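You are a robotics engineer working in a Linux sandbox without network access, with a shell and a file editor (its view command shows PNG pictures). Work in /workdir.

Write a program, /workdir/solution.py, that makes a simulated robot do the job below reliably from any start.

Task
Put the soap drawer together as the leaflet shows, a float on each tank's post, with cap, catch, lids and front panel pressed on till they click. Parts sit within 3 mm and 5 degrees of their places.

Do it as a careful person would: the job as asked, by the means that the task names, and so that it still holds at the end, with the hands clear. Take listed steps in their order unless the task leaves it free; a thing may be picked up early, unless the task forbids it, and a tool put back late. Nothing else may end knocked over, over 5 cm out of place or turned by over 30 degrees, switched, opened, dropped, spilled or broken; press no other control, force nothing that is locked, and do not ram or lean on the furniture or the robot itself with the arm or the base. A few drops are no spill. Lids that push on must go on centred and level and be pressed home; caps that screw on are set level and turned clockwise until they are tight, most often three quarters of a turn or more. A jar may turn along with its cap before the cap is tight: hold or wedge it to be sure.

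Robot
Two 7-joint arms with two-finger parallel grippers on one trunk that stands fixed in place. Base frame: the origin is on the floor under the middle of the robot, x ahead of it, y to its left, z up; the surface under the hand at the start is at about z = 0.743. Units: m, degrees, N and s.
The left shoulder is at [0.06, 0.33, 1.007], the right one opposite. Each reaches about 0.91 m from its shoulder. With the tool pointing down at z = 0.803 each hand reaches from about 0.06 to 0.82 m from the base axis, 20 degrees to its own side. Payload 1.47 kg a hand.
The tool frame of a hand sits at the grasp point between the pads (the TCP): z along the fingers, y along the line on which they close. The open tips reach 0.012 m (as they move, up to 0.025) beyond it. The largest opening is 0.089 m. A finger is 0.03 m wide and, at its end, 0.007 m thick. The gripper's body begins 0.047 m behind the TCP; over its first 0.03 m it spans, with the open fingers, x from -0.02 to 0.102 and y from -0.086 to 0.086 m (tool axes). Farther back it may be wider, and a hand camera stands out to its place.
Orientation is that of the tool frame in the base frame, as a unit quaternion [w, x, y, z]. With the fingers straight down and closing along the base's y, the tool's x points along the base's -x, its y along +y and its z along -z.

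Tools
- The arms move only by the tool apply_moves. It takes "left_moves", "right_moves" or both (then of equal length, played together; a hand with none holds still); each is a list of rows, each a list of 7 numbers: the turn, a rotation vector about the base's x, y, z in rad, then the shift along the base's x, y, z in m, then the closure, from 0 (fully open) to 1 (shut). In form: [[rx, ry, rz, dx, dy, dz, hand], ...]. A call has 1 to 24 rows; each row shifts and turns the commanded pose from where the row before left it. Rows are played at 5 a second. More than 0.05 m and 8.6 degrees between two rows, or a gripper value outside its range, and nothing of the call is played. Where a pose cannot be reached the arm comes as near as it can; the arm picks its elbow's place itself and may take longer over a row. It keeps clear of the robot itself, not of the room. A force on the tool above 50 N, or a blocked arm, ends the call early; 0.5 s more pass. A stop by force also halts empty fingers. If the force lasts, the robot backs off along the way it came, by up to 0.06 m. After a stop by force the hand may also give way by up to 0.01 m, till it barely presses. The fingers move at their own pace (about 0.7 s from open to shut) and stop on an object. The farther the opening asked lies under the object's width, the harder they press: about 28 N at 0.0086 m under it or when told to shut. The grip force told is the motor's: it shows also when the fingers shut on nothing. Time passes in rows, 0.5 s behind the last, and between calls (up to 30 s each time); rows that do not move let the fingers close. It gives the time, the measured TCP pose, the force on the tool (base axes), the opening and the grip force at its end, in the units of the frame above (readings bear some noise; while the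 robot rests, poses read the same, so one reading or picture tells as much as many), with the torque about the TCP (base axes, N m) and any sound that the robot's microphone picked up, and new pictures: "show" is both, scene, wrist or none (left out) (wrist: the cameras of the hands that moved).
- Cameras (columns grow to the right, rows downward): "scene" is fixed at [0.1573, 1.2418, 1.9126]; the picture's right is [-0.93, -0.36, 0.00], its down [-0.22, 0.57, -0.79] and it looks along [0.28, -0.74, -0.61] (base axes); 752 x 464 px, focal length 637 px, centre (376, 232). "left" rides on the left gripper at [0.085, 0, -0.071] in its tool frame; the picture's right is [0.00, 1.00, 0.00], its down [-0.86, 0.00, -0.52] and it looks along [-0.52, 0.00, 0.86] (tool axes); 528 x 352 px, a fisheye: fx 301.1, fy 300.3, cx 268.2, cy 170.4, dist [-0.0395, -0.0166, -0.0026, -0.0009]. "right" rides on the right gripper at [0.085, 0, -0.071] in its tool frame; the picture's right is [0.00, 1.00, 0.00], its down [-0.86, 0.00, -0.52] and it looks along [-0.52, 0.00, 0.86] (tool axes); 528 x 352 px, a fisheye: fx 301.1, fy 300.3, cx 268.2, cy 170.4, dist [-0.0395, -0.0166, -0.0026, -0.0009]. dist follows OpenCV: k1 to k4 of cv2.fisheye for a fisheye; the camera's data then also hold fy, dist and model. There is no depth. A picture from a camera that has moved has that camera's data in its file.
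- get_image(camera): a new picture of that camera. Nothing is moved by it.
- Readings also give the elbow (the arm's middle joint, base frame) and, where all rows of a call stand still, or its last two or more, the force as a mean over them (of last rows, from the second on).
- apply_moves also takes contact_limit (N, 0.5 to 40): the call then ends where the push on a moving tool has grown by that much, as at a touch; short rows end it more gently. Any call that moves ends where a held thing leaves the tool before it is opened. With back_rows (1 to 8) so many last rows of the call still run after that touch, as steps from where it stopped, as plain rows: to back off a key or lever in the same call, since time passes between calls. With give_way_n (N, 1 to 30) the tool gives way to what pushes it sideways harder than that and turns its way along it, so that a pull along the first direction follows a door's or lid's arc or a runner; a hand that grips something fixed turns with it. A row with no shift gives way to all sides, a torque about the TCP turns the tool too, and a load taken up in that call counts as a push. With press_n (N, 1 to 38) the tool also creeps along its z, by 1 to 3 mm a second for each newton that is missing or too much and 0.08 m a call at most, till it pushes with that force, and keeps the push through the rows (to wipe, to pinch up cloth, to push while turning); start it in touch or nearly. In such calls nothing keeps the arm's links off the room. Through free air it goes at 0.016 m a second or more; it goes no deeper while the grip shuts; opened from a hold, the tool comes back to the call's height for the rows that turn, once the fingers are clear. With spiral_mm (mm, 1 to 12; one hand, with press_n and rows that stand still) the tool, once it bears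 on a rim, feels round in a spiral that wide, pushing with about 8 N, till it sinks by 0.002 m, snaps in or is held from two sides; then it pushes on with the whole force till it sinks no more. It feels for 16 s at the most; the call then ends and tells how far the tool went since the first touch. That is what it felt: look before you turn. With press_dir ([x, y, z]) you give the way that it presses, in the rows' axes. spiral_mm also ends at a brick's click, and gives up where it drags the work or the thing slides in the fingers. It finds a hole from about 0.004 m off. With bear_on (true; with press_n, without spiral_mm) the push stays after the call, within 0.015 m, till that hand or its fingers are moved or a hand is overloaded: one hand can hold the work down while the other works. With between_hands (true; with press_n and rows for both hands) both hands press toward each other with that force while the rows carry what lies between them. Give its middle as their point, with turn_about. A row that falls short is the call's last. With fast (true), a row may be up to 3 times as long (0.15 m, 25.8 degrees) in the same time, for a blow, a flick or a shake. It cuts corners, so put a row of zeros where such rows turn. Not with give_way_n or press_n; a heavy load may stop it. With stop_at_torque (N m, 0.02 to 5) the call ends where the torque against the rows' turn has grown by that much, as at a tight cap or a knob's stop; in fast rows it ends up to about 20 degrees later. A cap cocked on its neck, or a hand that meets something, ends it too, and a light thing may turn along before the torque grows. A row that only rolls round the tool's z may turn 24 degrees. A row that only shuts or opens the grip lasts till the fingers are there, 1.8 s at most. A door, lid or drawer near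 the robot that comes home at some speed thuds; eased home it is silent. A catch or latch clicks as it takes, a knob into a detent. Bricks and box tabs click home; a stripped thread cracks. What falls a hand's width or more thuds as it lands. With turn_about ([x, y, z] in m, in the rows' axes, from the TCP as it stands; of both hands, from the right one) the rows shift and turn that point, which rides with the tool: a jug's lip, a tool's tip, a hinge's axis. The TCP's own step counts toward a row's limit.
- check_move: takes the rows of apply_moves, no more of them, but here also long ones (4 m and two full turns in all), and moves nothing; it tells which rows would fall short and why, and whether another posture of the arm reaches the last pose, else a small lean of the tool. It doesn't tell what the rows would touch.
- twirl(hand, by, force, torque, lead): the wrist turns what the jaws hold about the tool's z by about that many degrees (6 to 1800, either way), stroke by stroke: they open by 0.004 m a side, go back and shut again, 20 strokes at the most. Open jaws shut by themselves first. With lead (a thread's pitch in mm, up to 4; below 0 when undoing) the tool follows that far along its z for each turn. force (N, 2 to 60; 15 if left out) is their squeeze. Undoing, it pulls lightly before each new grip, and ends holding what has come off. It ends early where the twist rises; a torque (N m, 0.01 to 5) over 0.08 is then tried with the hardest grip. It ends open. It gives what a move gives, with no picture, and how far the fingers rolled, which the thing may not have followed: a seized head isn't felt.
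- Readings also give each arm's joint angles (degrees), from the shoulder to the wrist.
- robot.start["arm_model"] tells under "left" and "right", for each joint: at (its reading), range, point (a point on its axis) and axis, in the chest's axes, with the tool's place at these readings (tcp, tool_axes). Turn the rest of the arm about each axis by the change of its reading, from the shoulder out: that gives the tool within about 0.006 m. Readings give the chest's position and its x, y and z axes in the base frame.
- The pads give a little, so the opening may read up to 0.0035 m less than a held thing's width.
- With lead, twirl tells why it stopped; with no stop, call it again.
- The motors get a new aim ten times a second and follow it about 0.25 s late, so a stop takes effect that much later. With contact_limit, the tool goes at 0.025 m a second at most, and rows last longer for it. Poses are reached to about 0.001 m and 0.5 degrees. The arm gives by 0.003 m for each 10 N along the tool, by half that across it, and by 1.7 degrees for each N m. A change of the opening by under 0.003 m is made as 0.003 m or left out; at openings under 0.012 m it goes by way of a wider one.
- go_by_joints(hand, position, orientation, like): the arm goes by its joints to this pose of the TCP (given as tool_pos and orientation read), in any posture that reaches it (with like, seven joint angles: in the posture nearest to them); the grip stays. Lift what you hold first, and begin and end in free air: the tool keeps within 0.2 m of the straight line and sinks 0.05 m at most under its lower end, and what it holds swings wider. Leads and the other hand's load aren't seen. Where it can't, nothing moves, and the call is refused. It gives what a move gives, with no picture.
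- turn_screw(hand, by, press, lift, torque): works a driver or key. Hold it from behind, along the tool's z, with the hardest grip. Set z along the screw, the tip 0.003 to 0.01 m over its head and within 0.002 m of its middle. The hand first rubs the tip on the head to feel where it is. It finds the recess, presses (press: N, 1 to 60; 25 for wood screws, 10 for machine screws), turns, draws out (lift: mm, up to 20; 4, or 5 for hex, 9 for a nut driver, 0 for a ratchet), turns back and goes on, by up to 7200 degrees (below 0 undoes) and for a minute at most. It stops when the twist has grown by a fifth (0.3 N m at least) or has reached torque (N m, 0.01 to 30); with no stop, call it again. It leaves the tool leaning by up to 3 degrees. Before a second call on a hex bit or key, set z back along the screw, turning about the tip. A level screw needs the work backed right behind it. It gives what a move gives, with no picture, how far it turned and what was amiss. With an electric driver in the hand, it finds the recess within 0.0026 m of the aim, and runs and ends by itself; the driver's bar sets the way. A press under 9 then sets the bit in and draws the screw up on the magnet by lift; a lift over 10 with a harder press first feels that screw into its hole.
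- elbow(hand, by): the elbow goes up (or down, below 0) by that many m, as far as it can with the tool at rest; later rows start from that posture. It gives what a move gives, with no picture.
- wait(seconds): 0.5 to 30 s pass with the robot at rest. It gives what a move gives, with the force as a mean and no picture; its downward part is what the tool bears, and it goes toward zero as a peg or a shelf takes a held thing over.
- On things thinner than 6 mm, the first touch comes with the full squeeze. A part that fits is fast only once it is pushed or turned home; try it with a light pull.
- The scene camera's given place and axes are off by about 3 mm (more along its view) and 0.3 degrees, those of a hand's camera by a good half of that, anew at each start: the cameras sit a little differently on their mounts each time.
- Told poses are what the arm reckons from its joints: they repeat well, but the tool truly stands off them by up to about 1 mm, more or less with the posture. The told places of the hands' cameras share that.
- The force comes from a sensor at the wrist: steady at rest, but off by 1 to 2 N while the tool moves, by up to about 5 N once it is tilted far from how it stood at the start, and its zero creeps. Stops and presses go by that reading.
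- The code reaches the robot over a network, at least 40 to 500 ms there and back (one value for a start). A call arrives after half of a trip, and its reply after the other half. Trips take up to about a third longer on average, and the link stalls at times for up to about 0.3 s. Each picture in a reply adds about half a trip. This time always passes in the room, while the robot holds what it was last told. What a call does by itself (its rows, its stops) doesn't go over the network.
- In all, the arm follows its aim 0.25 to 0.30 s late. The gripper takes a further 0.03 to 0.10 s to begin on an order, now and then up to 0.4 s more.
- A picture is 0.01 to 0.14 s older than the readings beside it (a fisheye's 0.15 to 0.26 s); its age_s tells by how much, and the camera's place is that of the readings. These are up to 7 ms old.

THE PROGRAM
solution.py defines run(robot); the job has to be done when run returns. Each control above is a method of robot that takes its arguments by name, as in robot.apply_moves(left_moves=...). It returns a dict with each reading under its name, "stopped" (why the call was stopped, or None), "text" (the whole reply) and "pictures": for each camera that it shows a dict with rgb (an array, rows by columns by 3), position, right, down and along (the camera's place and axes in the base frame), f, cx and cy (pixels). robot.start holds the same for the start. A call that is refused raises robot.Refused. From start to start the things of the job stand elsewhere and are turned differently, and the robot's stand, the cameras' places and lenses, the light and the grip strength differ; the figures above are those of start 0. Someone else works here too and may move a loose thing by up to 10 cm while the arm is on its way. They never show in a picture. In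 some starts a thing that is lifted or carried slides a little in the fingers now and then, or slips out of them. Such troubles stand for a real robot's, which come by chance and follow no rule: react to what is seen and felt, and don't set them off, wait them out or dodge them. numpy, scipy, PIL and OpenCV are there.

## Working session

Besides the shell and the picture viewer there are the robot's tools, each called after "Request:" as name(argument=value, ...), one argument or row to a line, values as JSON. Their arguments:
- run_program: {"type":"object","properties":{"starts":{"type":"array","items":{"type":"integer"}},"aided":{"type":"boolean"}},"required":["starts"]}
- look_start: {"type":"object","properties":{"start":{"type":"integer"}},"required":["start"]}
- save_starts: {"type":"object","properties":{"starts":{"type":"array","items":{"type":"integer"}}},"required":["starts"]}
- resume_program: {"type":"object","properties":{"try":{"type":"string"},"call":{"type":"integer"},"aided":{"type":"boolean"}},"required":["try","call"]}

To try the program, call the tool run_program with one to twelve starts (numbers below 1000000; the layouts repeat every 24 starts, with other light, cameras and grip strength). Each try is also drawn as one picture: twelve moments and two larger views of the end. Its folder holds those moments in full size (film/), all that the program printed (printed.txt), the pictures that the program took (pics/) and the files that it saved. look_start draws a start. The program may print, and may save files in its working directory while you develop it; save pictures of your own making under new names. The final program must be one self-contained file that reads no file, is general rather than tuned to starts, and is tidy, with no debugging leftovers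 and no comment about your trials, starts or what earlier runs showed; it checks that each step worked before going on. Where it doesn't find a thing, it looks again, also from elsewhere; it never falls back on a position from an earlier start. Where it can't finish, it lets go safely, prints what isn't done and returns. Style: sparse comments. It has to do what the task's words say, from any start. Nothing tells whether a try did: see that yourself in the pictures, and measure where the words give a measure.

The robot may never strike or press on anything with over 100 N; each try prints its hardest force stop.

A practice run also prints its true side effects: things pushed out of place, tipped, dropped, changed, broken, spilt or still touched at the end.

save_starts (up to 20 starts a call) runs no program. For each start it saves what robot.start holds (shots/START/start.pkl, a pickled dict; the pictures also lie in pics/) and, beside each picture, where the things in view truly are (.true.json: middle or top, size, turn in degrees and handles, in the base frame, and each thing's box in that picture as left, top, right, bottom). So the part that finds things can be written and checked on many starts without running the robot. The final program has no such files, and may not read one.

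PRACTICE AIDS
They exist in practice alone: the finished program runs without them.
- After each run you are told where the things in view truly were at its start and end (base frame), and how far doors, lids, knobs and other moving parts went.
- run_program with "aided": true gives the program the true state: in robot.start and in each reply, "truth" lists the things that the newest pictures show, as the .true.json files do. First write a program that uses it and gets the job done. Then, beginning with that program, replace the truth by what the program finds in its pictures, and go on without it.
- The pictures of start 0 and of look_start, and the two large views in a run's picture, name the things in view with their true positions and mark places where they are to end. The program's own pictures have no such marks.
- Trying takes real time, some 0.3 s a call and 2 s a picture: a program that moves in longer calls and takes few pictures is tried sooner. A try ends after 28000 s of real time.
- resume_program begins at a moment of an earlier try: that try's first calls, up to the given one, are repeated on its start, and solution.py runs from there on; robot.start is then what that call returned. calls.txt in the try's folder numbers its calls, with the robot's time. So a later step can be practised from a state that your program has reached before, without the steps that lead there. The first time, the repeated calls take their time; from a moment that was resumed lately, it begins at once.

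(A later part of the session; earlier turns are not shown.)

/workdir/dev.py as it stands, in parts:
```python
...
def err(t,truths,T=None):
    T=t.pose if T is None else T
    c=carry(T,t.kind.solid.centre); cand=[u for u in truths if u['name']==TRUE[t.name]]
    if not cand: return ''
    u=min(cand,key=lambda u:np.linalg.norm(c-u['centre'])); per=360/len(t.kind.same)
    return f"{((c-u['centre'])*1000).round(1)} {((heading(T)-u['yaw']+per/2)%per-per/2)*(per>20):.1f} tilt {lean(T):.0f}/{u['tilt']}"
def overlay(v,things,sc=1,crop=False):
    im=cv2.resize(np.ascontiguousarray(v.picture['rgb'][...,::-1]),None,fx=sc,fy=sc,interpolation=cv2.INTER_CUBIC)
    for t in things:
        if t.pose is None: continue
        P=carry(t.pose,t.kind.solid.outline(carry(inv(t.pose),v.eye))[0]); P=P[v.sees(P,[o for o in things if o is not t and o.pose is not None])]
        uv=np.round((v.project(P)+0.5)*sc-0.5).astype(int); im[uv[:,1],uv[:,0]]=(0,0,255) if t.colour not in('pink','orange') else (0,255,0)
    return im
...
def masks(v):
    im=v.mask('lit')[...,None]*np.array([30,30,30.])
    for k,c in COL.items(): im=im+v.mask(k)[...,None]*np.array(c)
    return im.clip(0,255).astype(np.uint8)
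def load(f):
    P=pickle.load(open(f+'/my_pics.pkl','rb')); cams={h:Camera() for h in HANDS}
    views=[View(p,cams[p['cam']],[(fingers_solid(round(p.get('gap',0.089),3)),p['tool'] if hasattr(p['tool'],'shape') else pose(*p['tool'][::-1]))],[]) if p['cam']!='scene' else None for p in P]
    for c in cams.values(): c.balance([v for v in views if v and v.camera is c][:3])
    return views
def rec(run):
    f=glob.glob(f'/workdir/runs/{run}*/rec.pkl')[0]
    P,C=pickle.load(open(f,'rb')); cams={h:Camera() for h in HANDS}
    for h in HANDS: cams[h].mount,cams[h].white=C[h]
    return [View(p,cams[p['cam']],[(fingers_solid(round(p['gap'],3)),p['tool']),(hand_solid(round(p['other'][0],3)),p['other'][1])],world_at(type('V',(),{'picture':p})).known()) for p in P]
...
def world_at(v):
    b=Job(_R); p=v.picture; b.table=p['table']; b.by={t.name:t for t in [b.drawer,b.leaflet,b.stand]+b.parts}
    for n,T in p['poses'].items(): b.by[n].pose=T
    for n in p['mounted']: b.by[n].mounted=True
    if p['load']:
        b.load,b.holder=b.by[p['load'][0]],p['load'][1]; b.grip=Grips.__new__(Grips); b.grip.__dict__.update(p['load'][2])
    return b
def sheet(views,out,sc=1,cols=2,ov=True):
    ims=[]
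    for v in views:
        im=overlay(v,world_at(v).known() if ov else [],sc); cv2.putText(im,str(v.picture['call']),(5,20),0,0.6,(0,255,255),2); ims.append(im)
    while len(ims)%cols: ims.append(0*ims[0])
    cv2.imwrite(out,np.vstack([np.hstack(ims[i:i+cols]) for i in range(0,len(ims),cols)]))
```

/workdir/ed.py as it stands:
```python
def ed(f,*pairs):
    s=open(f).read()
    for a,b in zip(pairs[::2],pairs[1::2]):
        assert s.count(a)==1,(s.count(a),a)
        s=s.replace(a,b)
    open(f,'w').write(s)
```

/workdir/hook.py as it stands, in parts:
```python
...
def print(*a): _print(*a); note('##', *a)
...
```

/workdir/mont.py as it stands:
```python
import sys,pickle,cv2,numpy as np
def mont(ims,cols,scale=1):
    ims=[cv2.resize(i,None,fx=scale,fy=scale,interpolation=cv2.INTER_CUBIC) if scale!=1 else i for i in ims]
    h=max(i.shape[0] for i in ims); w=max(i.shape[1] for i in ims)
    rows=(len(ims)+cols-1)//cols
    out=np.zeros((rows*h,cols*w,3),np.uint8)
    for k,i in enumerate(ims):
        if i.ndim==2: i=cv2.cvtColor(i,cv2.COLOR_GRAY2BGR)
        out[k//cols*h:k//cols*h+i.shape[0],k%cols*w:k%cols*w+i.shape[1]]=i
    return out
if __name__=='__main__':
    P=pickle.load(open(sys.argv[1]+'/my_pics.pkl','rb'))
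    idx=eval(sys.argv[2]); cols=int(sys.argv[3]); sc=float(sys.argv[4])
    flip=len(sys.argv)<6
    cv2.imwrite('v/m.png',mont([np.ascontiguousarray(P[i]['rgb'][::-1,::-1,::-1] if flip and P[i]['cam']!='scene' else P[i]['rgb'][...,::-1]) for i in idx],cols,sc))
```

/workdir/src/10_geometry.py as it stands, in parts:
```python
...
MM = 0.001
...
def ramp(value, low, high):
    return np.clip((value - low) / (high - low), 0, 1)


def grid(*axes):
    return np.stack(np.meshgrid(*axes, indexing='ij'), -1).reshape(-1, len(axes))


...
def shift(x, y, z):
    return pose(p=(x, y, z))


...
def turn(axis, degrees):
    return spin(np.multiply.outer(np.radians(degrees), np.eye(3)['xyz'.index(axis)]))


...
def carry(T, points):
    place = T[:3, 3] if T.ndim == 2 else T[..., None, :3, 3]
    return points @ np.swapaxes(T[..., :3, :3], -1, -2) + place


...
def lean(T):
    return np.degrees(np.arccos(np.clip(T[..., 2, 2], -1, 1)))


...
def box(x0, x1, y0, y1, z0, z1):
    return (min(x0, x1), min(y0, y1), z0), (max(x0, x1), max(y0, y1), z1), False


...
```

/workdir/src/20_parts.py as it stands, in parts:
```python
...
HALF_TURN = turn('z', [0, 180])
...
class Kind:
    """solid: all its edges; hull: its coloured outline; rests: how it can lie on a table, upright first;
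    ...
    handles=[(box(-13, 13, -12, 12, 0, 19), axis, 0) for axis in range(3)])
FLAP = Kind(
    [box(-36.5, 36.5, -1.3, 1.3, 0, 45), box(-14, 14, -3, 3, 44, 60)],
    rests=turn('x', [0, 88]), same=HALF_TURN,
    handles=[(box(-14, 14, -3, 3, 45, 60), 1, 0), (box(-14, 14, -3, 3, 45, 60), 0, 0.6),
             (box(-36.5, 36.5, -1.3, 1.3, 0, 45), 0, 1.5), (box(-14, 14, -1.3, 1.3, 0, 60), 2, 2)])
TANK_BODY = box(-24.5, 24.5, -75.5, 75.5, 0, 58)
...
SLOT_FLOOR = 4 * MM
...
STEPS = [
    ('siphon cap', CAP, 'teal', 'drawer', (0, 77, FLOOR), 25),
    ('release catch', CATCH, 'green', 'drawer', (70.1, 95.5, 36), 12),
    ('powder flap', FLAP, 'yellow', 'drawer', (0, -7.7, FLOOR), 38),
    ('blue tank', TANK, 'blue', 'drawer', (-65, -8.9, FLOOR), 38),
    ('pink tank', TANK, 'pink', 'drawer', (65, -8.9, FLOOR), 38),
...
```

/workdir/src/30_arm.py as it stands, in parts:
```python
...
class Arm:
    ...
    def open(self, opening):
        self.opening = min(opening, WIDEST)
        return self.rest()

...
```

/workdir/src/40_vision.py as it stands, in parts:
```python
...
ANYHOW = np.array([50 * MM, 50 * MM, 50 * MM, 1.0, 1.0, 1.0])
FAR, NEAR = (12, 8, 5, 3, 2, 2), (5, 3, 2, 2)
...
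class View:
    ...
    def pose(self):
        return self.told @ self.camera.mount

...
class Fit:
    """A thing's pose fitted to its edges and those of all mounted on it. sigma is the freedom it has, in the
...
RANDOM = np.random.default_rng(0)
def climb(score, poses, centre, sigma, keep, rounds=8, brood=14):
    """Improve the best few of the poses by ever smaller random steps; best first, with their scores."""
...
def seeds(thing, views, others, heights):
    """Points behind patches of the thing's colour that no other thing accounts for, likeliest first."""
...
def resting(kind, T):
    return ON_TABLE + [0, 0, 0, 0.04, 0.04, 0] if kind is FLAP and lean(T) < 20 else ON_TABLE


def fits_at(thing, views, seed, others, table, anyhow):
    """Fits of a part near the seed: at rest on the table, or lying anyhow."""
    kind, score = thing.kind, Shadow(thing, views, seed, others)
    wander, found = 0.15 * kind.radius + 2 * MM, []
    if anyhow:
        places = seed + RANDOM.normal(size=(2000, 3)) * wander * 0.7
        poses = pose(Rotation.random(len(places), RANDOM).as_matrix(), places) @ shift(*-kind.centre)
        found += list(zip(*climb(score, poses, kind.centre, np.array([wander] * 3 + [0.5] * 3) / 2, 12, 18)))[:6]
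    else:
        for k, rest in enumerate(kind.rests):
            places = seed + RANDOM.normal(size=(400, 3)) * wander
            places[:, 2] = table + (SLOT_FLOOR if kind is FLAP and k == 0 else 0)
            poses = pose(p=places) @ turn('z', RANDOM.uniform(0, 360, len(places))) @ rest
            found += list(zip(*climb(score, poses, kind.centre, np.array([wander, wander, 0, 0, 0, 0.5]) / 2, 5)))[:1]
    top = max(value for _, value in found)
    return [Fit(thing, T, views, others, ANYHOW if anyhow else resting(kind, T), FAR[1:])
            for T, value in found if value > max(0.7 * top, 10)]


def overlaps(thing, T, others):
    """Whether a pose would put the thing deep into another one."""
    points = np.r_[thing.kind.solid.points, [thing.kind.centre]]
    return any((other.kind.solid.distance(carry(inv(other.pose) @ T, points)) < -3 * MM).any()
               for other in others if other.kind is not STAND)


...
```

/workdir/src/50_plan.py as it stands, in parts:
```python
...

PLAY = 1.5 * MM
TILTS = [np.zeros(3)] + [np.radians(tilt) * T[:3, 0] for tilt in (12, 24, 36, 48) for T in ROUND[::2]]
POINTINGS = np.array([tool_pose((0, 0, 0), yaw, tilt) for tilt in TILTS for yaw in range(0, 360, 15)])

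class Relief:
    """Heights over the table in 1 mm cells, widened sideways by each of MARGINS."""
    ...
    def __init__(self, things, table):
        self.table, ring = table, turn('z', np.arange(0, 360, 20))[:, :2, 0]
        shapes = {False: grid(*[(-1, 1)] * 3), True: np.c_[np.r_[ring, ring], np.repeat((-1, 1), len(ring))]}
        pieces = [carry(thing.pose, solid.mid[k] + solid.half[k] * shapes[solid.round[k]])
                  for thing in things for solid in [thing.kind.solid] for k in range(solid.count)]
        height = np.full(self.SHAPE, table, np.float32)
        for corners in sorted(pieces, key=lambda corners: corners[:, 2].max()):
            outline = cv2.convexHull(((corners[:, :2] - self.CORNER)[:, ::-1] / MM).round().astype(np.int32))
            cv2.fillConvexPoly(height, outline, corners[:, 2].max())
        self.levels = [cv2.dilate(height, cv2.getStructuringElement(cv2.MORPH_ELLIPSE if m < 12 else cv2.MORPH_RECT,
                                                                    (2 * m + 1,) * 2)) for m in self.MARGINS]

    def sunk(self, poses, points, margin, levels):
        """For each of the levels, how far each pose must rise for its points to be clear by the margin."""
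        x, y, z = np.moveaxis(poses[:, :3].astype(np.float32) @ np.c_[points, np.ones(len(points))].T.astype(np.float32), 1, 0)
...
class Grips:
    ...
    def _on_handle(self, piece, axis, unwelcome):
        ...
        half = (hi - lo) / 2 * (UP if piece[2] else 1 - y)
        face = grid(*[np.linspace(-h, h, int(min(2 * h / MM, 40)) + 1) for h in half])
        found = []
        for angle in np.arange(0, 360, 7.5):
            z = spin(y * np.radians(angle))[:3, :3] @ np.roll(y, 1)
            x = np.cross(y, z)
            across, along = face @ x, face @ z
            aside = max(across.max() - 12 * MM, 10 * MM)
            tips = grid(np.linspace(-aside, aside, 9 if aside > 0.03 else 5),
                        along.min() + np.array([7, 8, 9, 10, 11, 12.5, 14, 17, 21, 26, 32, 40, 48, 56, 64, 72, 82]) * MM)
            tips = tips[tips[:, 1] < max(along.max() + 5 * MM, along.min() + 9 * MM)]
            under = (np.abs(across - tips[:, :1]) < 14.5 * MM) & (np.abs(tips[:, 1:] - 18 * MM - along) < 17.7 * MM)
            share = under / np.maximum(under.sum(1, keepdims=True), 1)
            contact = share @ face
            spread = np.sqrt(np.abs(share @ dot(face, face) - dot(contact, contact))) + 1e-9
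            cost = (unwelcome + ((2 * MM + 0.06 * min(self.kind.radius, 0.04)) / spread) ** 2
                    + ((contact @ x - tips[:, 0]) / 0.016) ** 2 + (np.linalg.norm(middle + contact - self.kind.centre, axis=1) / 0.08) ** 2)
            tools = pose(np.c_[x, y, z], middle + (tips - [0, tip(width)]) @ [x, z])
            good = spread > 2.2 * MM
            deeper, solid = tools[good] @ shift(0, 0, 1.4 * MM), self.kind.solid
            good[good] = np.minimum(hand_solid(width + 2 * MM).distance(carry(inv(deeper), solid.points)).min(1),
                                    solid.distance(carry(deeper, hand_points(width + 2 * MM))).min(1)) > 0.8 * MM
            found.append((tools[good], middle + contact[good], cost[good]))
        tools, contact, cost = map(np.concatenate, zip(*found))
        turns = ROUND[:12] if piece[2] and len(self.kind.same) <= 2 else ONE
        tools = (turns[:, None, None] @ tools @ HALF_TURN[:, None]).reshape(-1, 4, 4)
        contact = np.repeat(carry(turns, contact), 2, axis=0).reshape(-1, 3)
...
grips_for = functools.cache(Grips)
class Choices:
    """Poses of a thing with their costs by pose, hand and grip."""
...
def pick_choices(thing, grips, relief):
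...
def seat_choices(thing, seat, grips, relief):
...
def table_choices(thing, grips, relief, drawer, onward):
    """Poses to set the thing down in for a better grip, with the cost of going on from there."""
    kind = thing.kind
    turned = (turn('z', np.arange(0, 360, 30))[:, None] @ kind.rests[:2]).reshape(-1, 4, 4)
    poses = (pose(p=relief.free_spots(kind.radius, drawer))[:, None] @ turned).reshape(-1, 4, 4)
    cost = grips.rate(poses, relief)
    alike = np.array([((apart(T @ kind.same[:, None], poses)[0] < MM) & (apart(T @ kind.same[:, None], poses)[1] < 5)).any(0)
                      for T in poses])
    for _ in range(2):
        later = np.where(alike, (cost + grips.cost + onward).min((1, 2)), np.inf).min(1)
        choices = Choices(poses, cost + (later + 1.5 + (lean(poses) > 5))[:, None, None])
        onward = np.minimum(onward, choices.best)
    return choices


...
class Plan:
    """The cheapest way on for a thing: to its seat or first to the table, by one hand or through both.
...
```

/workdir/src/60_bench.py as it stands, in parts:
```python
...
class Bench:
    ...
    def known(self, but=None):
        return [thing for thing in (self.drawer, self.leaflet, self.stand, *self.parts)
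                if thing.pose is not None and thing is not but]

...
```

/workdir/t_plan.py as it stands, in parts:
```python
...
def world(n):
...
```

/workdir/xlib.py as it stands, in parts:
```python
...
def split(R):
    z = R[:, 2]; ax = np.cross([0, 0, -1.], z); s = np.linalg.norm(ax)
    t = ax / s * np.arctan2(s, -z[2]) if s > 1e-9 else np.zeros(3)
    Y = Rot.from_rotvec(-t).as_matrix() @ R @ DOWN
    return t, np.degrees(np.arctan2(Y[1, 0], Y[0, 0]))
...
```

```bash
cd /workdir && grep -v photo runs/010_start23/log.txt | awk '/PLAN powder/{f=1} f' | cut -c1-170 | head -16; python3 - <<'E'
import pickle,re
T=pickle.load(open('runs/010_start9/trace.pkl','rb'))
for c,n,k,t in T[81:86]:
    print(c,n,{a:(len(v) if isinstance(v,list) else v) for a,v in k.items()}); print('   ',' | '.join(l for l in t.split('\n') if not l.startswith('left') and 'chest' not in l and 'elbow' not in l)[:700])
from dev import *
V=rec('010_start9')
for v in V:
    if 70<v.picture['call']<140: print(v.picture['call'],[(u['name'][:8],np.round(u['centre'],3).tolist(),u['yaw'],u['tilt']) for u in v.picture['truth'] if u['name'] in('powder flap','slotted rest')])
sheet([v for v in V if v.picture['call'] in (77,99)],'v/a.png',1.5)
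E
```

```text
 86 PLAN powder flap 3.99 right table  tilts 25 22 w 73.00
 89 behind powder flap 0.95 48 1.49 4.90
 95 gap 72.80 73.00 [-0.7 -0.1 0.4]
 98 load 1 0.81 34 0.81 35 80 [0.6 0.5]  [-0.1 0.2 0 0.3 -1.4 0.1] [0.0 0.2 -0.1 0.4 -1.5 0.1]
103 PLAN powder flap 0.00 left seat  tilts 0 0 w 6.00
107 behind powder flap 0.27 123 3.25 4.14
107 ## Trying again: the powder flap is not where it was.
112 drawer 0.89 83 [1.1 3.2 0] 0.54 [0.5 1.5]
112 PLAN powder flap 9.31 right seat air tilts 13 45 w 73.00
114 behind powder flap 0.97 141 0.15 0.23
120 gap 72.80 73.00 [-0.1 0.1 0.3]
124 load 1 0.95 39 0.97 55 88 [0.6 0.6] SLID [-0.7 0.1 -0.2 0.2 2.4 -0.3] [0.2 0.2 -1.3 0.2 3.9 -0.4]
127 load 2 0.74 41 0.84 52 183 [0.1 0.1] SLID [-0.2 0.2 0.1 0.2 -1.2 0] [-0.9 0.2 0.5 0.5 -2.9 0.1]
133 gap 6.00 6.00 [-0.4 0.2 0.5]
138 drawer 0.97 200 [0.1 -2.0 0.8] 0.14 [0.1 0.2]
138 load 1 0.89 36 0.93 35 88 [0.6 0.9]  [0.2 0.4 0.1 -0.2 -0.1 0.3] [0.5 0.4 -1.6 -0.3 6.0 0.2]
82 apply_moves {'right_moves': 1}
    t: 180.9 | right_tool_pos: [0.7711, -0.4167, 0.8083] | right_orientation: [0.006, 0.998, 0.035, 0.045] | right_force: [-0.3, 0.1, 0.3] | right_wrist_torque: [-0.03, -0.03, 0.02] | right_finger_gap: 0.0461 | right_finger_force: 0.0 | right_joint angles: [-8.8, 57.4, 3.3, 57.5, -3.1, 60.0, -9.7] | right joints allow a turn about the tool's z of: [200.0, -180.0]
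83 apply_moves {'right_moves': 1}
    t: 182.2 | right_tool_pos: [0.772, -0.4169, 0.8087] | right_orientation: [0.006, 0.998, 0.038, 0.042] | right_force: [-0.3, 0.4, 0.5] | right_mean force: [-0.3, 0.21, 0.27] | right_wrist_torque: [-0.07, -0.05, 0.02] | right_finger_gap: 0.0281 | right_finger_force: 27.5 | right_joint angles: [-8.7, 58.0, 3.3, 56.2, -3.2, 60.9, -10.0] | right joints allow a turn about the tool's z of: [200.0, -180.0]
84 apply_moves {'right_moves': 2}
    t: 183.3 | right_tool_pos: [0.7716, -0.4168, 0.8242] | right_orientation: [0.006, 0.998, 0.038, 0.042] | right_force: [-0.4, 0.1, -0.1] | right_wrist_torque: [-0.03, -0.06, 0.0] | right_finger_gap: 0.0281 | right_finger_force: 27.8 | right_joint angles: [-8.7, 56.9, 3.4, 55.7, -3.1, 62.6, -10.0] | right joints allow a turn about the tool's z of: [200.0, -180.0]
85 apply_moves {'right_moves': 15}
    t: 184.8 | right_tool_pos: [0.7602, -0.3599, 0.8985] | right_orientation: [0.001, 0.99, 0.132, 0.04] | right_force: [-0.7, -0.3, 0.0] | right_wrist_torque: [0.03, -0.1, 0.02] | right_finger_gap: 0.0 | right_finger_force: 23.1 | right_joint angles: [-5.8, 49.1, 5.8, 57.3, -4.0, 69.4, -16.0] | right joints allow a turn about the tool's z of: [200.0, -170.0] | stopped in row 4 (right hand): the held thing left the tool; the commanded pose is now the measured one
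86 apply_moves {'right_moves': 10}
    t: 187.7 | right_tool_pos: [0.5998, -0.63, 0.9997] | right_orientation: [0.0, 0.995, -0.001, 0.098] | right_force: [-0.4, 0.2, -0.1] | right_wrist_torque: [-0.06, -0.05, 0.02] | right_finger_gap: 0.0 | right_finger_force: 22.0 | right_joint angles: [-30.8, 20.4, -0.2, 87.9, 6.6, 62.1, -33.5] | right joints allow a turn about the tool's z of: [220.0, -150.0]
74 [('powder f', [0.777, -0.417, 0.766], -86.0, 3), ('slotted ', [0.775, -0.417, 0.74], -86.0, 0)]
77 [('powder f', [0.777, -0.417, 0.766], -86.0, 3), ('slotted ', [0.775, -0.417, 0.74], -86.0, 0)]
88 [('powder f', [0.835, -0.49, 0.735], -90.0, 88), ('slotted ', [0.776, -0.417, 0.74], -86.0, 0)]
91 [('powder f', [0.835, -0.49, 0.735], -90.0, 88), ('slotted ', [0.776, -0.417, 0.74], -86.0, 0)]
93 [('powder f', [0.835, -0.49, 0.735], -90.0, 88), ('slotted ', [0.776, -0.417, 0.74], -86.0, 0)]
97 [('powder f', [0.835, -0.49, 0.735], -90.0, 88)]
99 [('powder f', [0.835, -0.49, 0.735], -90.0, 88), ('slotted ', [0.776, -0.417, 0.74], -86.0, 0)]
108 [('powder f', [0.841, -0.501, 0.735], -90.0, 88), ('slotted ', [0.776, -0.417, 0.74], -86.0, 0)]
110 [('powder f', [0.841, -0.501, 0.735], -90.0, 88), ('slotted ', [0.776, -0.417, 0.74], -86.0, 0)]
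112 [('powder f', [0.841, -0.501, 0.735], -90.0, 88), ('slotted ', [0.776, -0.417, 0.74], -86.0, 0)]
121 [('powder f', [0.832, -0.495, 0.735], -91.0, 88), ('slotted ', [0.775, -0.417, 0.74], -88.0, 0)]
123 [('powder f', [0.832, -0.495, 0.735], -91.0, 88), ('slotted ', [0.775, -0.417, 0.74], -88.0, 0)]
125 [('powder f', [0.832, -0.495, 0.735], -91.0, 88), ('slotted ', [0.775, -0.417, 0.74], -88.0, 0)]
134 [('powder f', [0.821, -0.496, 0.735], -92.0, 88), ('slotted ', [0.77, -0.417, 0.74], -93.0, 0)]
136 [('powder f', [0.821, -0.496, 0.735], -92.0, 88), ('slotted ', [0.77, -0.417, 0.74], -93.0, 0)]
138 [('powder f', [0.821, -0.496, 0.735], -92.0, 88), ('slotted ', [0.77, -0.417, 0.74], -93.0, 0)]
```

View /workdir/v/a.png

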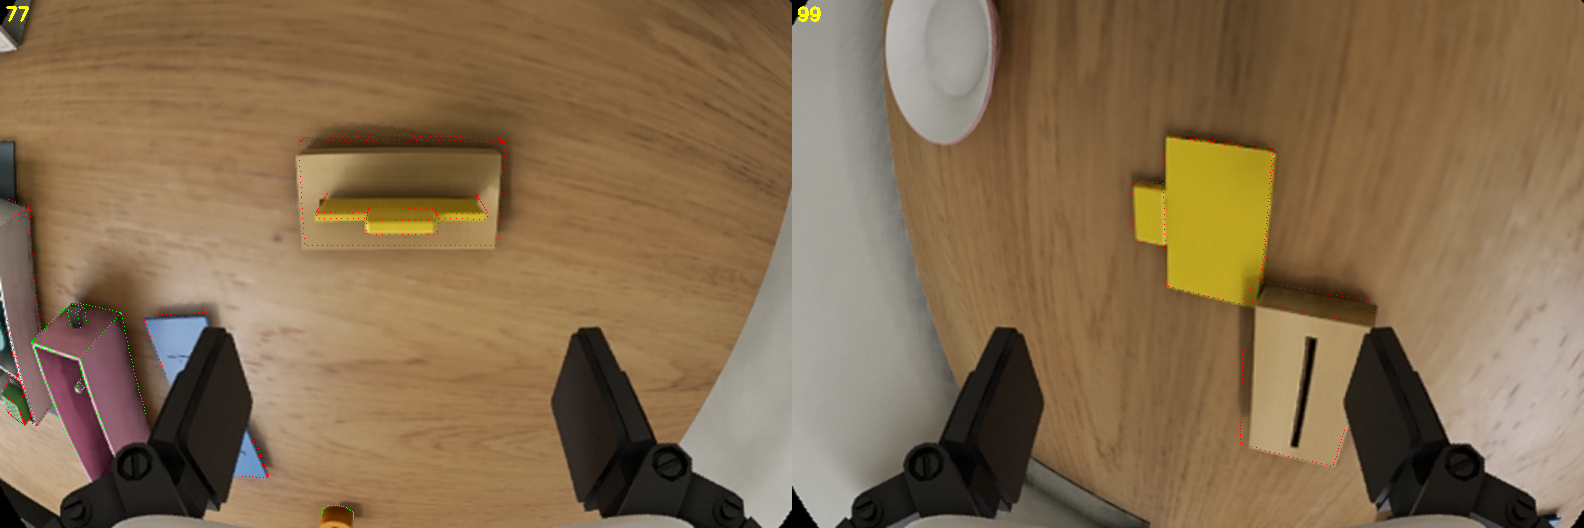

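```bash
cd /workdir && for s in 0 11 16; do echo "== $s"; grep -v photo runs/010_start$s/log.txt | awk '/PLAN release/{f=1} f' | cut -c1-150 | head -9; done; cat > tr.py <<'E'
from dev import *
run,name,a,b=sys.argv[1],sys.argv[2],int(sys.argv[3]),int(sys.argv[4])
P,_=pickle.load(open(glob.glob(f'runs/{run}/rec.pkl')[0],'rb')); last=None
for p in P:
    if a<=p['call']<=b:
        s=[(np.round(u['centre'],3).tolist(),u['yaw'],u['tilt']) for u in p['truth'] if name in u['name']]
        if s and s!=last: print(p['call'],s); last=s
E
for s in 0 11 16; do python3 tr.py 010_start$s catch 0 125; done; echo; grep -v photo runs/010_start11/log.txt | awk '/PLAN float of the pink/{f=1} f' | cut -c1-150 | head -40;  python3 tr.py 010_start11 float 200 330
```

```text
== 0
 72 PLAN release catch 1.56 left seat  tilts 23 23 w 24.00
 74 behind release catch 0.96 67 0.52 0.11
 80 gap 0.00 24.00 [-0.1 0.3 0.1]
 82 ## Trying again: the fingers missed the release catch.
 82 PLAN release catch 1.69 left seat  tilts 23 23 w 24.00
 84 behind release catch 0.00 76 6.10 0.87
 84 ## Trying again: the release catch is not where it was.
 88 drawer 0.93 42 [-1.5 -0.3 0] 0.11 [1.1 2.6]
 88 PLAN release catch 2.37 left table  tilts 8 8 w 26.00
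== 11
 47 PLAN release catch 4.48 left seat  tilts 30 30 w 26.00
 50 behind release catch 0.96 54 1.76 0.22
 56 gap 0.00 26.00 [0.0 0 0]
 58 ## Trying again: the fingers missed the release catch.
 58 PLAN release catch 4.55 left seat  tilts 30 30 w 26.00
 60 behind release catch 0.01 77 1.98 2.55
 60 ## Trying again: the release catch is not where it was.
 65 drawer 0.92 32 [-0.5 -4.5 0] 2.48 [49.9 4.2]
 67 drawer 0.92 32 [-0.5 -4.5 0] 2.48 [49.9 4.2]
== 16
 65 PLAN release catch 0.44 left seat  tilts 0 0 w 26.00
 67 behind release catch 0.88 77 1.06 3.92
 73 gap 0.00 26.00 [-0.3 -0.1 0.1]
 75 ## Trying again: the fingers missed the release catch.
 75 PLAN release catch 0.47 left seat  tilts 0 0 w 26.00
 77 behind release catch 0.00 78 4.51 8.59
 77 ## Trying again: the release catch is not where it was.
 82 drawer 0.93 155 [2.4 -0.2 -0.2] 1.11 [0.4 1.1]
 82 PLAN release catch 0.45 left seat  tilts 0 0 w 26.00
2 [([0.73, 0.274, 0.753], 102.0, 0)]
84 [([0.765, 0.349, 0.753], 93.0, 0)]
99 [([0.409, -0.004, 0.802], 0.0, 0)]
108 [([0.41, -0.004, 0.753], 0.0, 0)]
117 [([0.728, -0.061, 0.841], -57.0, 0)]
2 [([0.733, 0.356, 0.756], -112.0, 0)]
60 [([0.798, 0.418, 0.756], -107.0, 0)]
80 [([0.754, -0.105, 0.845], -96.0, 2)]
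82 [([0.753, -0.105, 0.845], -96.0, 3)]
96 [([0.748, -0.105, 0.795], -97.0, 0)]
2 [([0.59, 0.563, 0.749], -113.0, 0)]
77 [([0.592, 0.512, 0.749], -113.0, 0)]
93 [([0.449, 0.236, 0.836], -84.0, 0)]
108 [([0.449, 0.238, 0.788], -86.0, 0)]

195 PLAN float of the pink tank 1.66 right seat  tilts 0 0 w 28.00
198 behind float of the pink tank 0.97 68 0.58 0.00
204 gap 27.60 28.00 [0.3 -0.6 2.3]
206    > the held thing left the tool; the commanded pose is now the  
206 ## Trying again: the float of the pink tank slipped out of the fingers.
218 drawer 0.95 2551 [-0.1 -0.2 0.3] 0.12 [0.1 0.1]
222 drawer 0.92 43 [-0.3 0 0] 0.06 [0.7 0.5]
222 ## Trying again: the float of the pink tank is not where it was seen.
233 drawer 0.96 2547 [0.1 0.3 0.2] 0.07 [0.1 0.1]
237 drawer 0.92 43 [-0.6 -0.6 0] 0.05 [0.7 0.5]
237 ## Trying again: the float of the pink tank is not where it was seen.
248 drawer 0.96 2553 [0 -0.1 0.1] 0.07 [0.1 0.1]
248 drag [-12.0 20.8 0]
250 behind float of the pink tank 0.82 38 4.31 0.00
250 ## Trying again: the float of the pink tank has shifted.
250 drag [0.0 32.0 0]
252 behind float of the pink tank 0.82 38 0.50 0.00
256 tips 0.00 [0.3 1.0 8.6]
265 drawer 0.96 123 [0.2 -0.2 0] 0.04 [0.2 0.7]
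265 ## Trying again: the float of the pink tank is not where it was seen.
277 drawer 0.96 2550 [0.1 0.2 -0.2] 0.05 [0.1 0.1]
277 PLAN float of the pink tank 3.79 right seat  tilts 8 8 w 28.00
279 behind float of the pink tank 0.61 67 5.08 0.00
279 ## Trying again: the float of the pink tank is not where it was.
283 drawer 0.00 0 [0.0 0 0] 0.00 [50.0 50.0]
288 drawer 0.00 0 [0.0 0 0] 0.00 [50.0 50.0]
288 PLAN float of the pink tank 2.61 right seat  tilts 30 0 w 28.00
292 behind float of the pink tank 0.94 68 0.57 0.82
298 gap 27.30 28.00 [0.4 -0.3 -0.4]
301 drawer 0.96 363 [-0.2 -0.2 -0.3] 0.10 [0.1 0.1]
301 load 1 0.94 25 0.94 26 33 [0.5 0.6]  [-0.1 -0.2 0.3 0 0.5 0] [-0.4 -0.3 0.7 0.7 0.5 6.0]
301 tank 0.97 69 [-0.2 0.5 0]
301 TRUTH rel [0.3 0.4 0] drawer [0.1 -1.4 -0.2] yaw 72 tilt 179
306 sink [0.7 0.1 12.7] [0.0 0.1 -0.3]
310 drawer 0.95 500 [0.1 -0.4 0] 0.14 [0.1 0.1]
310 confirm 0.89 30 [0.7 0.8 0.6] 0.10
310 TRUTH rel [-0.2 0.6 -1.2] drawer [0.2 -1.7 -0.2] yaw 75 tilt 180
310 PLAN blue lid 0.54 right seat  tilts 8 7 w 31.60
312 behind blue lid 0.99 180 1.01 1.39
318 gap 32.10 31.60 [0.4 0.2 0]
209 [([0.691, 0.044, 0.766], -10.0, 0), ([0.536, -0.256, 0.764], -25.0, 180)]
261 [([0.691, 0.044, 0.766], -10.0, 0), ([0.537, -0.239, 0.761], -24.0, 149)]
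301 [([0.691, 0.044, 0.766], -10.0, 0), ([0.673, -0.084, 0.843], -26.0, 179)]
310 [([0.691, 0.044, 0.766], -10.0, 0), ([0.673, -0.084, 0.766], -23.0, 180)]
```

```bash
cd /workdir && python3 - <<'E'
from dev import *
V=rec('010_start11')
print([v.picture['call'] for v in V if 205<v.picture['call']<295])
sheet([v for v in V if v.picture['call'] in (220,222,250,263)],'v/a.png',1.3)
E
```

```text
[209, 212, 214, 218, 220, 222, 225, 227, 229, 233, 235, 237, 240, 242, 244, 248, 250, 252, 261, 265, 269, 271, 273, 277, 279, 281, 283, 288, 292]
```

View /workdir/v/a.png

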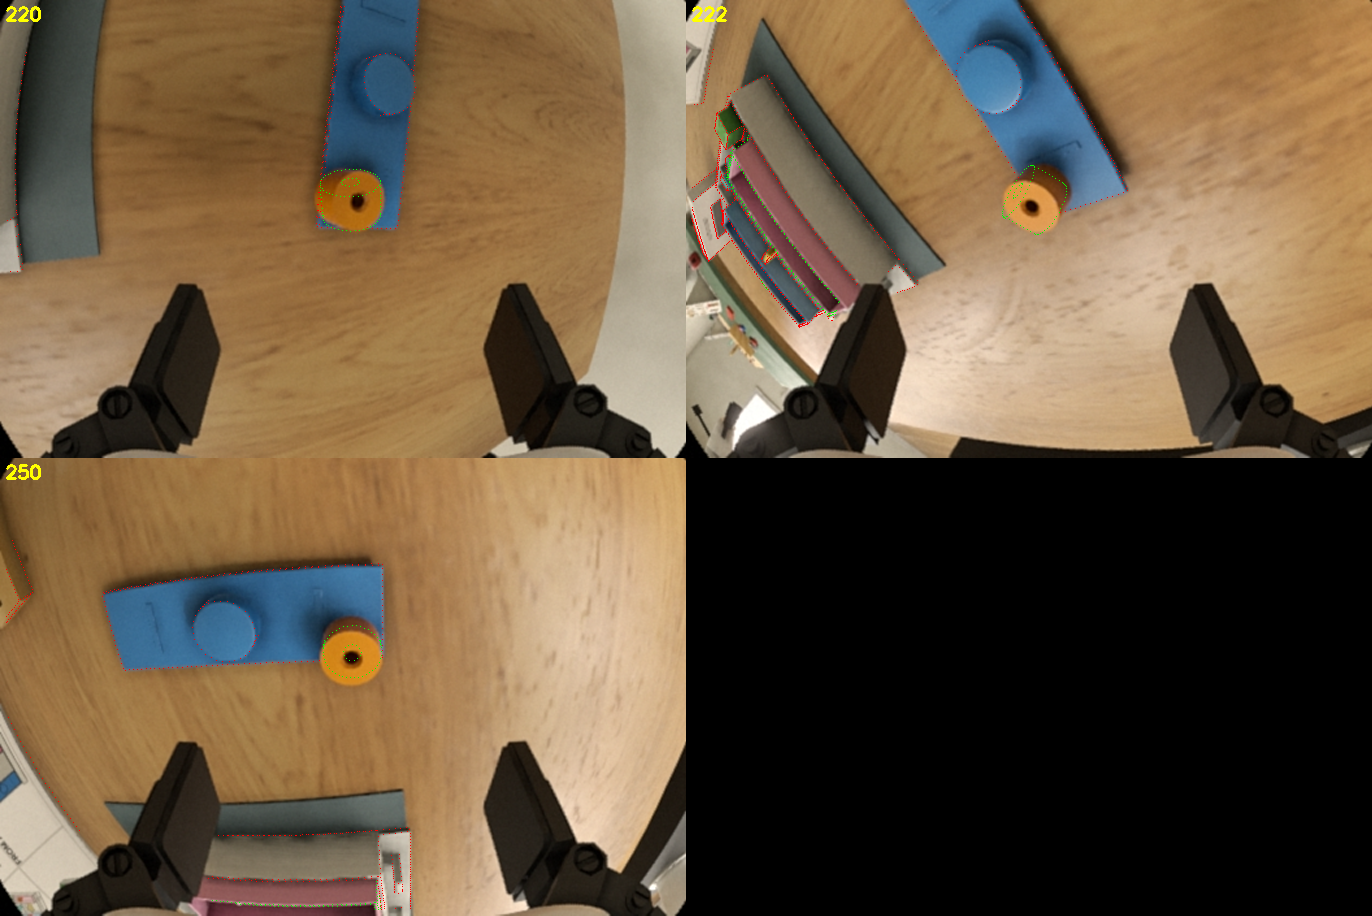

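```bash
cd /workdir && cat > t_one.py <<'E'
from dev import *
run,name,calls=sys.argv[1],sys.argv[2],eval(sys.argv[3])
V=[v for v in rec(run) if v.picture['call'] in calls]; b=world_at(V[0]); t=b.by[name]; t.pose=None
tr=[u for v in V for u in v.picture['truth']]
for anyhow,h in ((False,np.arange(8,40,3)),(True,np.arange(8,100,3))):
    for s in seeds(t,V,b.known(),b.table+h*MM):
        print('seed',anyhow,s.round(3))
        for f in fits_at(t,V,s,b.known(),b.table,anyhow): print('  ',round(f.match,2),f.seen,round(f.merit),overlaps(t,f.pose,b.known()),err(t,tr,f.pose))
cv2.imwrite('v/a.png',np.hstack([np.vstack([overlay(v,[]),masks(v)]) for v in V[:3]]))
E
python3 t_one.py 010_start11 'float of the pink tank' '(220,222)'
```

```text
seed False [ 0.534 -0.258  0.762]
   0.39 83 -21 False [-3.3 -5.  -8.9] -0.0 tilt 0/180
   0.25 109 -34 True [-1.7 -4.1 -4. ] -0.0 tilt 90/180
   0.39 85 -21 False [-3.2 -4.9 -8.9] 0.0 tilt 180/180
seed False [ 0.537 -0.266  0.76 ]
   0.38 85 -21 False [-3.2 -4.9 -8.9] 0.0 tilt 0/180
   0.37 89 -19 True [-3.3 -6.5 -4. ] 0.0 tilt 90/180
   0.4 85 -20 False [-3.3 -5.  -8.9] -0.0 tilt 180/180
seed False [ 0.534 -0.252  0.768]
   0.39 83 -21 False [-3.2 -4.9 -8.9] 0.0 tilt 0/180
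   0.36 87 -20 False [-3.3 -6.5 -4. ] 0.0 tilt 90/180
   0.39 83 -21 False [-3.3 -5.  -8.9] 0.0 tilt 180/180
seed True [ 0.534 -0.258  0.762]
   0.4 96 -23 True [-2.2 -4.9 -5.1] -0.0 tilt 115/180
   0.58 104 -2 False [-2.  -3.1 -3.8] 0.0 tilt 113/180
   0.5 108 -13 True [-1.  -2.5 -1.8] -0.0 tilt 120/180
   0.58 105 -4 False [-2.  -3.1 -3.8] 0.0 tilt 112/180
   0.45 138 -19 True [-0.6 -1.4  0. ] -0.0 tilt 122/180
   0.51 126 -16 True [-1.6 -1.8 -0.8] -0.0 tilt 51/180
seed True [ 0.537 -0.266  0.76 ]
   0.37 108 -31 True [-1.  -2.5 -1.9] -0.0 tilt 106/180
   0.57 106 -8 True [-1.7 -2.7 -3. ] -0.0 tilt 112/180
   0.36 100 -30 True [-1.8 -2.8 -2.9] -0.0 tilt 75/180
   0.33 117 -26 True [-2.6 -4.4 -5. ] -0.0 tilt 81/180
   0.58 107 -4 False [-1.9 -2.9 -3.3] 0.0 tilt 68/180
   0.47 122 -13 True [-1.3 -1.4 -0.5] -0.0 tilt 57/180
seed True [ 0.534 -0.252  0.768]
   0.37 112 -35 True [-2.9 -5.  -5.5] -0.0 tilt 132/180
   0.43 117 -21 True [-1.4 -2.7 -2.2] 0.0 tilt 63/180
   0.45 117 -18 True [-1.4 -2.6 -1.9] -0.0 tilt 62/180
   0.41 108 -29 True [-2.8 -4.9 -4.1] -0.0 tilt 123/180
   0.37 104 -33 False [-2.6 -4.8 -5.3] -0.0 tilt 125/180
   0.33 143 -33 False [-1.5 -3.1 -2.8] -0.0 tilt 57/180
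```

View /workdir/v/a.png

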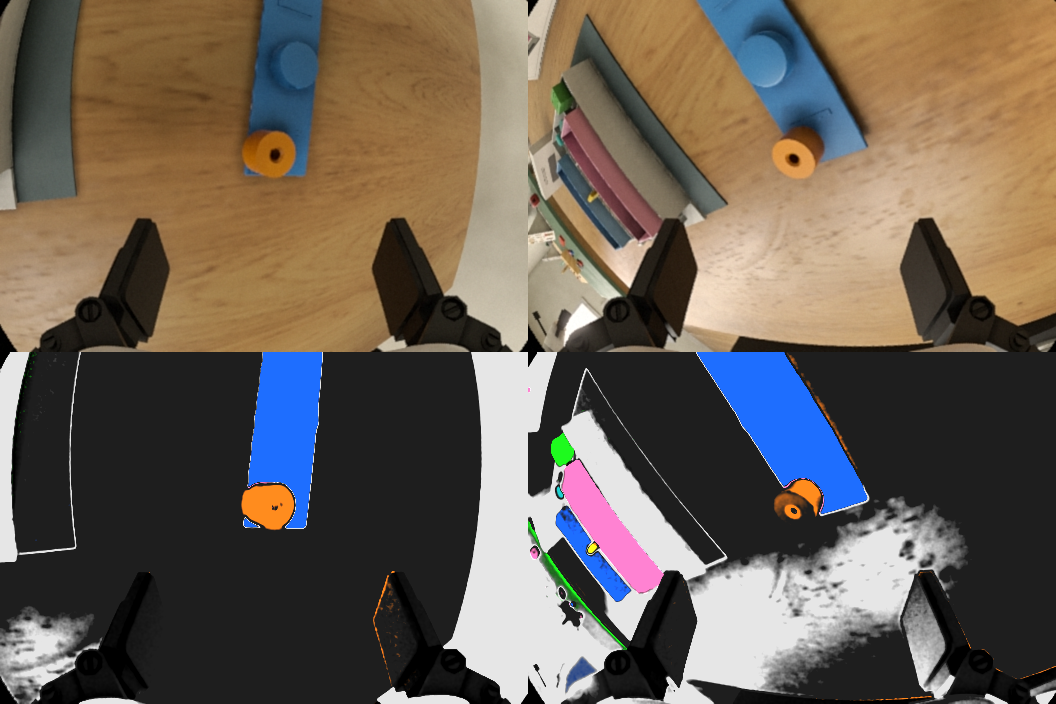

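```bash
cd /workdir && python3 - <<'E'
from ed import ed
ed('src/40_vision.py',
'''    wander, found = 0.15 * kind.radius + 2 * MM, []
    if anyhow:
        places = seed + RANDOM.normal(size=(2000, 3)) * wander * 0.7
        poses = pose(Rotation.random(len(places), RANDOM).as_matrix(), places) @ shift(*-kind.centre)
        found += list(zip(*climb(score, poses, kind.centre, np.array([wander] * 3 + [0.5] * 3) / 2, 12, 18)))[:6]
    else:
        for k, rest in enumerate(kind.rests):
            places = seed + RANDOM.normal(size=(400, 3)) * wander
            places[:, 2] = table + (SLOT_FLOOR if kind is FLAP and k == 0 else 0)
            poses = pose(p=places) @ turn('z', RANDOM.uniform(0, 360, len(places))) @ rest
            found += list(zip(*climb(score, poses, kind.centre, np.array([wander, wander, 0, 0, 0, 0.5]) / 2, 5)))[:1]
    top = max(value for _, value in found)
    return [Fit(thing, T, views, others, ANYHOW if anyhow else resting(kind, T), FAR[1:])
            for T, value in found if value > max(0.7 * top, 10)]
''','''    wander, found = 0.15 * kind.radius + 2 * MM, []
    for k, rest in enumerate(kind.rests):
        places = seed - carry(rest, kind.centre) + RANDOM.normal(size=(400, 3)) * wander
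        if not anyhow:
            places[:, 2] = table + (SLOT_FLOOR if kind is FLAP and k == 0 else 0)
        poses = pose(p=places) @ turn('z', RANDOM.uniform(0, 360, len(places))) @ rest
        sigma = np.array([wander, wander, wander * anyhow, 0, 0, 0.5]) / 2
        found += list(zip(*climb(score, poses, kind.centre, sigma, 5)))[:1]
    if anyhow:
        places = seed + RANDOM.normal(size=(2000, 3)) * wander * 0.7
        poses = pose(Rotation.random(len(places), RANDOM).as_matrix(), places) @ shift(*-kind.centre)
        found += list(zip(*climb(score, poses, kind.centre, np.array([wander] * 3 + [0.5] * 3) / 2, 12, 18)))[:6]
    top = max(value for _, value in found)
    return [Fit(thing, T, views, others, *((ANYHOW, FAR) if anyhow else (resting(kind, T), FAR[1:])))
            for T, value in found if value > max(0.6 * top, 10)]
''')
ed('src/20_parts.py',
'''    handles=[(box(-14, 14, -3, 3, 45, 60), 1, 0), (box(-14, 14, -3, 3, 45, 60), 0, 0.6),
             (box(-36.5, 36.5, -1.3, 1.3, 0, 45), 0, 1.5), (box(-14, 14, -1.3, 1.3, 0, 60), 2, 2)])''',
'''    handles=[(FLAP_TAB, 1, 0), (FLAP_TAB, 0, 0.6), (FLAP_PLATE, 1, 1), (FLAP_PLATE, 0, 1.5),
             (box(-14, 14, -1.3, 1.3, 0, 60), 2, 2.5)])''',
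'''FLAP = Kind(
    [box(-36.5, 36.5, -1.3, 1.3, 0, 45), box(-14, 14, -3, 3, 44, 60)],
    rests=turn('x', [0, 88]), same=HALF_TURN,''','''FLAP_PLATE, FLAP_TAB = box(-36.5, 36.5, -1.3, 1.3, 0, 45), box(-14, 14, -3, 3, 44, 60)
FLAP = Kind(
    [FLAP_PLATE, FLAP_TAB], rests=turn('x', [0, 88]), same=HALF_TURN,''')
ed('src/50_plan.py',
'''                                                                    (2 * m + 1,) * 2)) for m in self.MARGINS]
''','''                                                                    (2 * m + 1,) * 2)) for m in self.MARGINS]
        # At the least margin, the finger tips may graze the table.
        self.levels[0][self.levels[0] < table + 0.1 * MM] -= 1.7 * MM
''',
'''            tips = grid(np.linspace(-aside, aside, 9 if aside > 0.03 else 5),
                        along.min() + np.array([7, 8, 9, 10, 11, 12.5, 14, 17, 21, 26, 32, 40, 48, 56, 64, 72, 82]) * MM)
''','''            depths = np.unique([min(np.ptp(along) - 0.3 * MM, DEPTHS[0]), *DEPTHS])
            tips = grid(np.linspace(-aside, aside, 9 if aside > 0.03 else 5), along.min() + depths)
''',
'''            cost = (unwelcome + ((2 * MM + 0.06 * min(self.kind.radius, 0.04)) / spread) ** 2
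                    + ((contact @ x - tips[:, 0]) / 0.016) ** 2 + (np.linalg.norm(middle + contact - self.kind.centre, axis=1) / 0.08) ** 2)
''','''            cost = (unwelcome + ((2 * MM + 0.06 * min(self.kind.radius, 0.04)) / spread) ** 2
                    + ((contact @ x - tips[:, 0]) / 0.016) ** 2 + ramp(tips[:, 1] - contact @ z, 3 * MM, MM)
                    + (np.linalg.norm(middle + contact - self.kind.centre, axis=1) / 0.08) ** 2)
''',
'''PLAY = 1.5 * MM
''','''PLAY = 1.5 * MM
DEPTHS = np.array([7, 8, 9, 10, 11, 12.5, 14, 17, 21, 26, 32, 40, 48, 56, 64, 72, 82]) * MM
''',
'''    turned = (turn('z', np.arange(0, 360, 30))[:, None] @ kind.rests[:2]).reshape(-1, 4, 4)
''','''    rests = kind.rests[1:] if kind is FLAP else kind.rests[:2]
    turned = (turn('z', np.arange(0, 360, 30))[:, None] @ rests).reshape(-1, 4, 4)
''',
'''        choices = Choices(poses, cost + (later + 1.5 + (lean(poses) > 5))[:, None, None])
''','''        later = np.minimum(later, 12 + 20 * np.abs(poses[:, 1, 3]))
        choices = Choices(poses, cost + (later + 1.5 + (lean(poses) > 5))[:, None, None])
''')
E
python3 t_one.py 010_start11 'float of the pink tank' '(220,222)' | grep -A4 'seed True'
cat > t_plan1.py <<'E'
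from t_plan import *
def show(t,p): return 'NONE' if p.cost==np.inf else f"{p.cost:.1f}{p.hand[0]}{'' if p.air is None else 'H'}{'' if p.seats else 'T'} {180-lean(t.pose@p.stance@p.grip.tools):.0f}/{180-lean(p.goal@p.last_grip.tools):.0f} w{p.grip.width*1000:.0f}/{p.last_grip.width*1000:.0f}"
def upto(n,name):
    named,table=world(n)
    for s in STEPS:
        if s[0]==name: break
        named[s[0]].pose=named[s[0]].seat; named[s[0]].mounted=True
    t=named[name]; return t,named,table,[o for o in named.values() if o is not t]
if __name__=='__main__':
  for n in eval(sys.argv[2]):
    t,named,table,others=upto(n,sys.argv[1]); t0=time.time()
    print(n,show(t,Plan(t,Relief(others,table),named['drawer'])),round(time.time()-t0,1))
E
python3 t_plan1.py 'powder flap' '[21,21,23,23,14,12,9]'
```

```text
seed True [ 0.534 -0.258  0.762]
   0.52 83 -17 True [-3.  -4.8 -5.6] 0.0 tilt 14/180
   0.52 135 -16 True [-0.3 -1.2  1.1] 0.0 tilt 110/180
   0.52 88 -18 True [-1.8 -5.  -4.3] -0.0 tilt 160/180
   0.37 117 -31 False [-2.7 -4.9 -4.7] 0.0 tilt 59/180
--
seed True [ 0.537 -0.266  0.76 ]
   0.53 89 -20 True [-1.9 -5.  -4.3] -0.0 tilt 20/180
   0.36 106 -25 True [-2.6 -4.5 -5. ] 0.0 tilt 81/180
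   0.48 86 -20 True [-2.9 -4.8 -5.5] 0.0 tilt 166/180
   0.35 103 -25 True [-1.2 -5.5 -5.4] -0.0 tilt 108/180
--
seed True [ 0.534 -0.252  0.768]
   0.54 88 -15 True [-2.4 -4.8 -4.4] 0.0 tilt 20/180
   0.5 134 -21 True [-0.4 -1.5  0.4] 0.0 tilt 109/180
   0.5 88 -20 True [-2.6 -5.  -4.6] -0.0 tilt 160/180
   0.39 102 -33 False [-2.7 -5.1 -5.2] 0.0 tilt 56/180
21 NONE 1.2
21 NONE 0.3
23 NONE 0.3
23 NONE 0.3
14 2.3r 18/15 w28/28 0.2
12 1.9r 18/15 w28/28 0.2
9 1.0r 15/15 w6/6 0.2
```

```bash
cd /workdir && python3 - <<'E'
from t_plan1 import *
for n in (21,23):
    t,named,table,others=upto(n,'powder flap'); g=grips_for(FLAP); r=Relief(others,table)
    P=pick_choices(t,g,r); S=seat_choices(t,t.seat,g,r)
    for w in np.unique(g.width):
        m=g.width==w
        print(n,w,m.sum(),'pick',np.isfinite(P.best[:,m]).sum(1),(P.best+g.cost)[:,m].min(1).round(1),'seat',np.isfinite(S.best[:,m]).sum(1),(S.best+g.cost)[:,m].min(1).round(1), 'tilts pick',np.unique((180-lean(g.tools[m&np.isfinite(P.best[1])])).round()),'seat',np.unique((180-lean(g.tools[m&np.isfinite(S.best[1])])).round()))
V=[v for v in rec('010_start11') if v.picture['call'] in (220,222)]
for v,uv in zip(V,((285,155),(255,165))):
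    hsv=cv2.cvtColor(v.image/v.camera.white,cv2.COLOR_RGB2HSV)
    print(hsv[uv[1],uv[0]].round(2),hsv[uv[1]+40,uv[0]].round(2),hsv[uv[1],uv[0]-60].round(2))
E
```

```text
21 0.0026 4824 pick [0 0] [inf inf] seat [0 0] [inf inf] tilts pick [] seat []
21 0.006 4794 pick [0 0] [inf inf] seat [1738  798] [0.  1.1] tilts pick [] seat [30. 38. 45. 52. 60.]
21 0.028 822 pick [  0 320] [inf 1.9] seat [318 136] [1.5 4.1] tilts pick [15. 22. 30.] seat [38. 45. 52. 60.]
21 0.06 4168 pick [0 0] [inf inf] seat [0 0] [inf inf] tilts pick [] seat []
21 0.073 4354 pick [  0 472] [inf  2.] seat [0 0] [inf inf] tilts pick [15. 22. 30. 38.] seat []
23 0.0026 4824 pick [0 0] [inf inf] seat [4 0] [7.7 inf] tilts pick [] seat []
23 0.006 4794 pick [0 0] [inf inf] seat [1740  800] [0.  0.9] tilts pick [] seat [22. 30. 38. 45. 52.]
23 0.028 822 pick [ 32 292] [5.  2.2] seat [400   0] [1.5 inf] tilts pick [15. 22. 30. 45.] seat []
23 0.06 4168 pick [0 0] [inf inf] seat [0 0] [inf inf] tilts pick [] seat []
23 0.073 4354 pick [  0 392] [inf  2.] seat [0 0] [inf inf] tilts pick [15. 22. 30. 45.] seat []
[ 35.15   0.86 163.61] [ 30.91   0.54 128.98] [ 31.15   0.56 132.95]
[ 32.67   0.59 212.45] [ 28.13   0.22 177.15] [ 31.9    0.44 152.24]
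```

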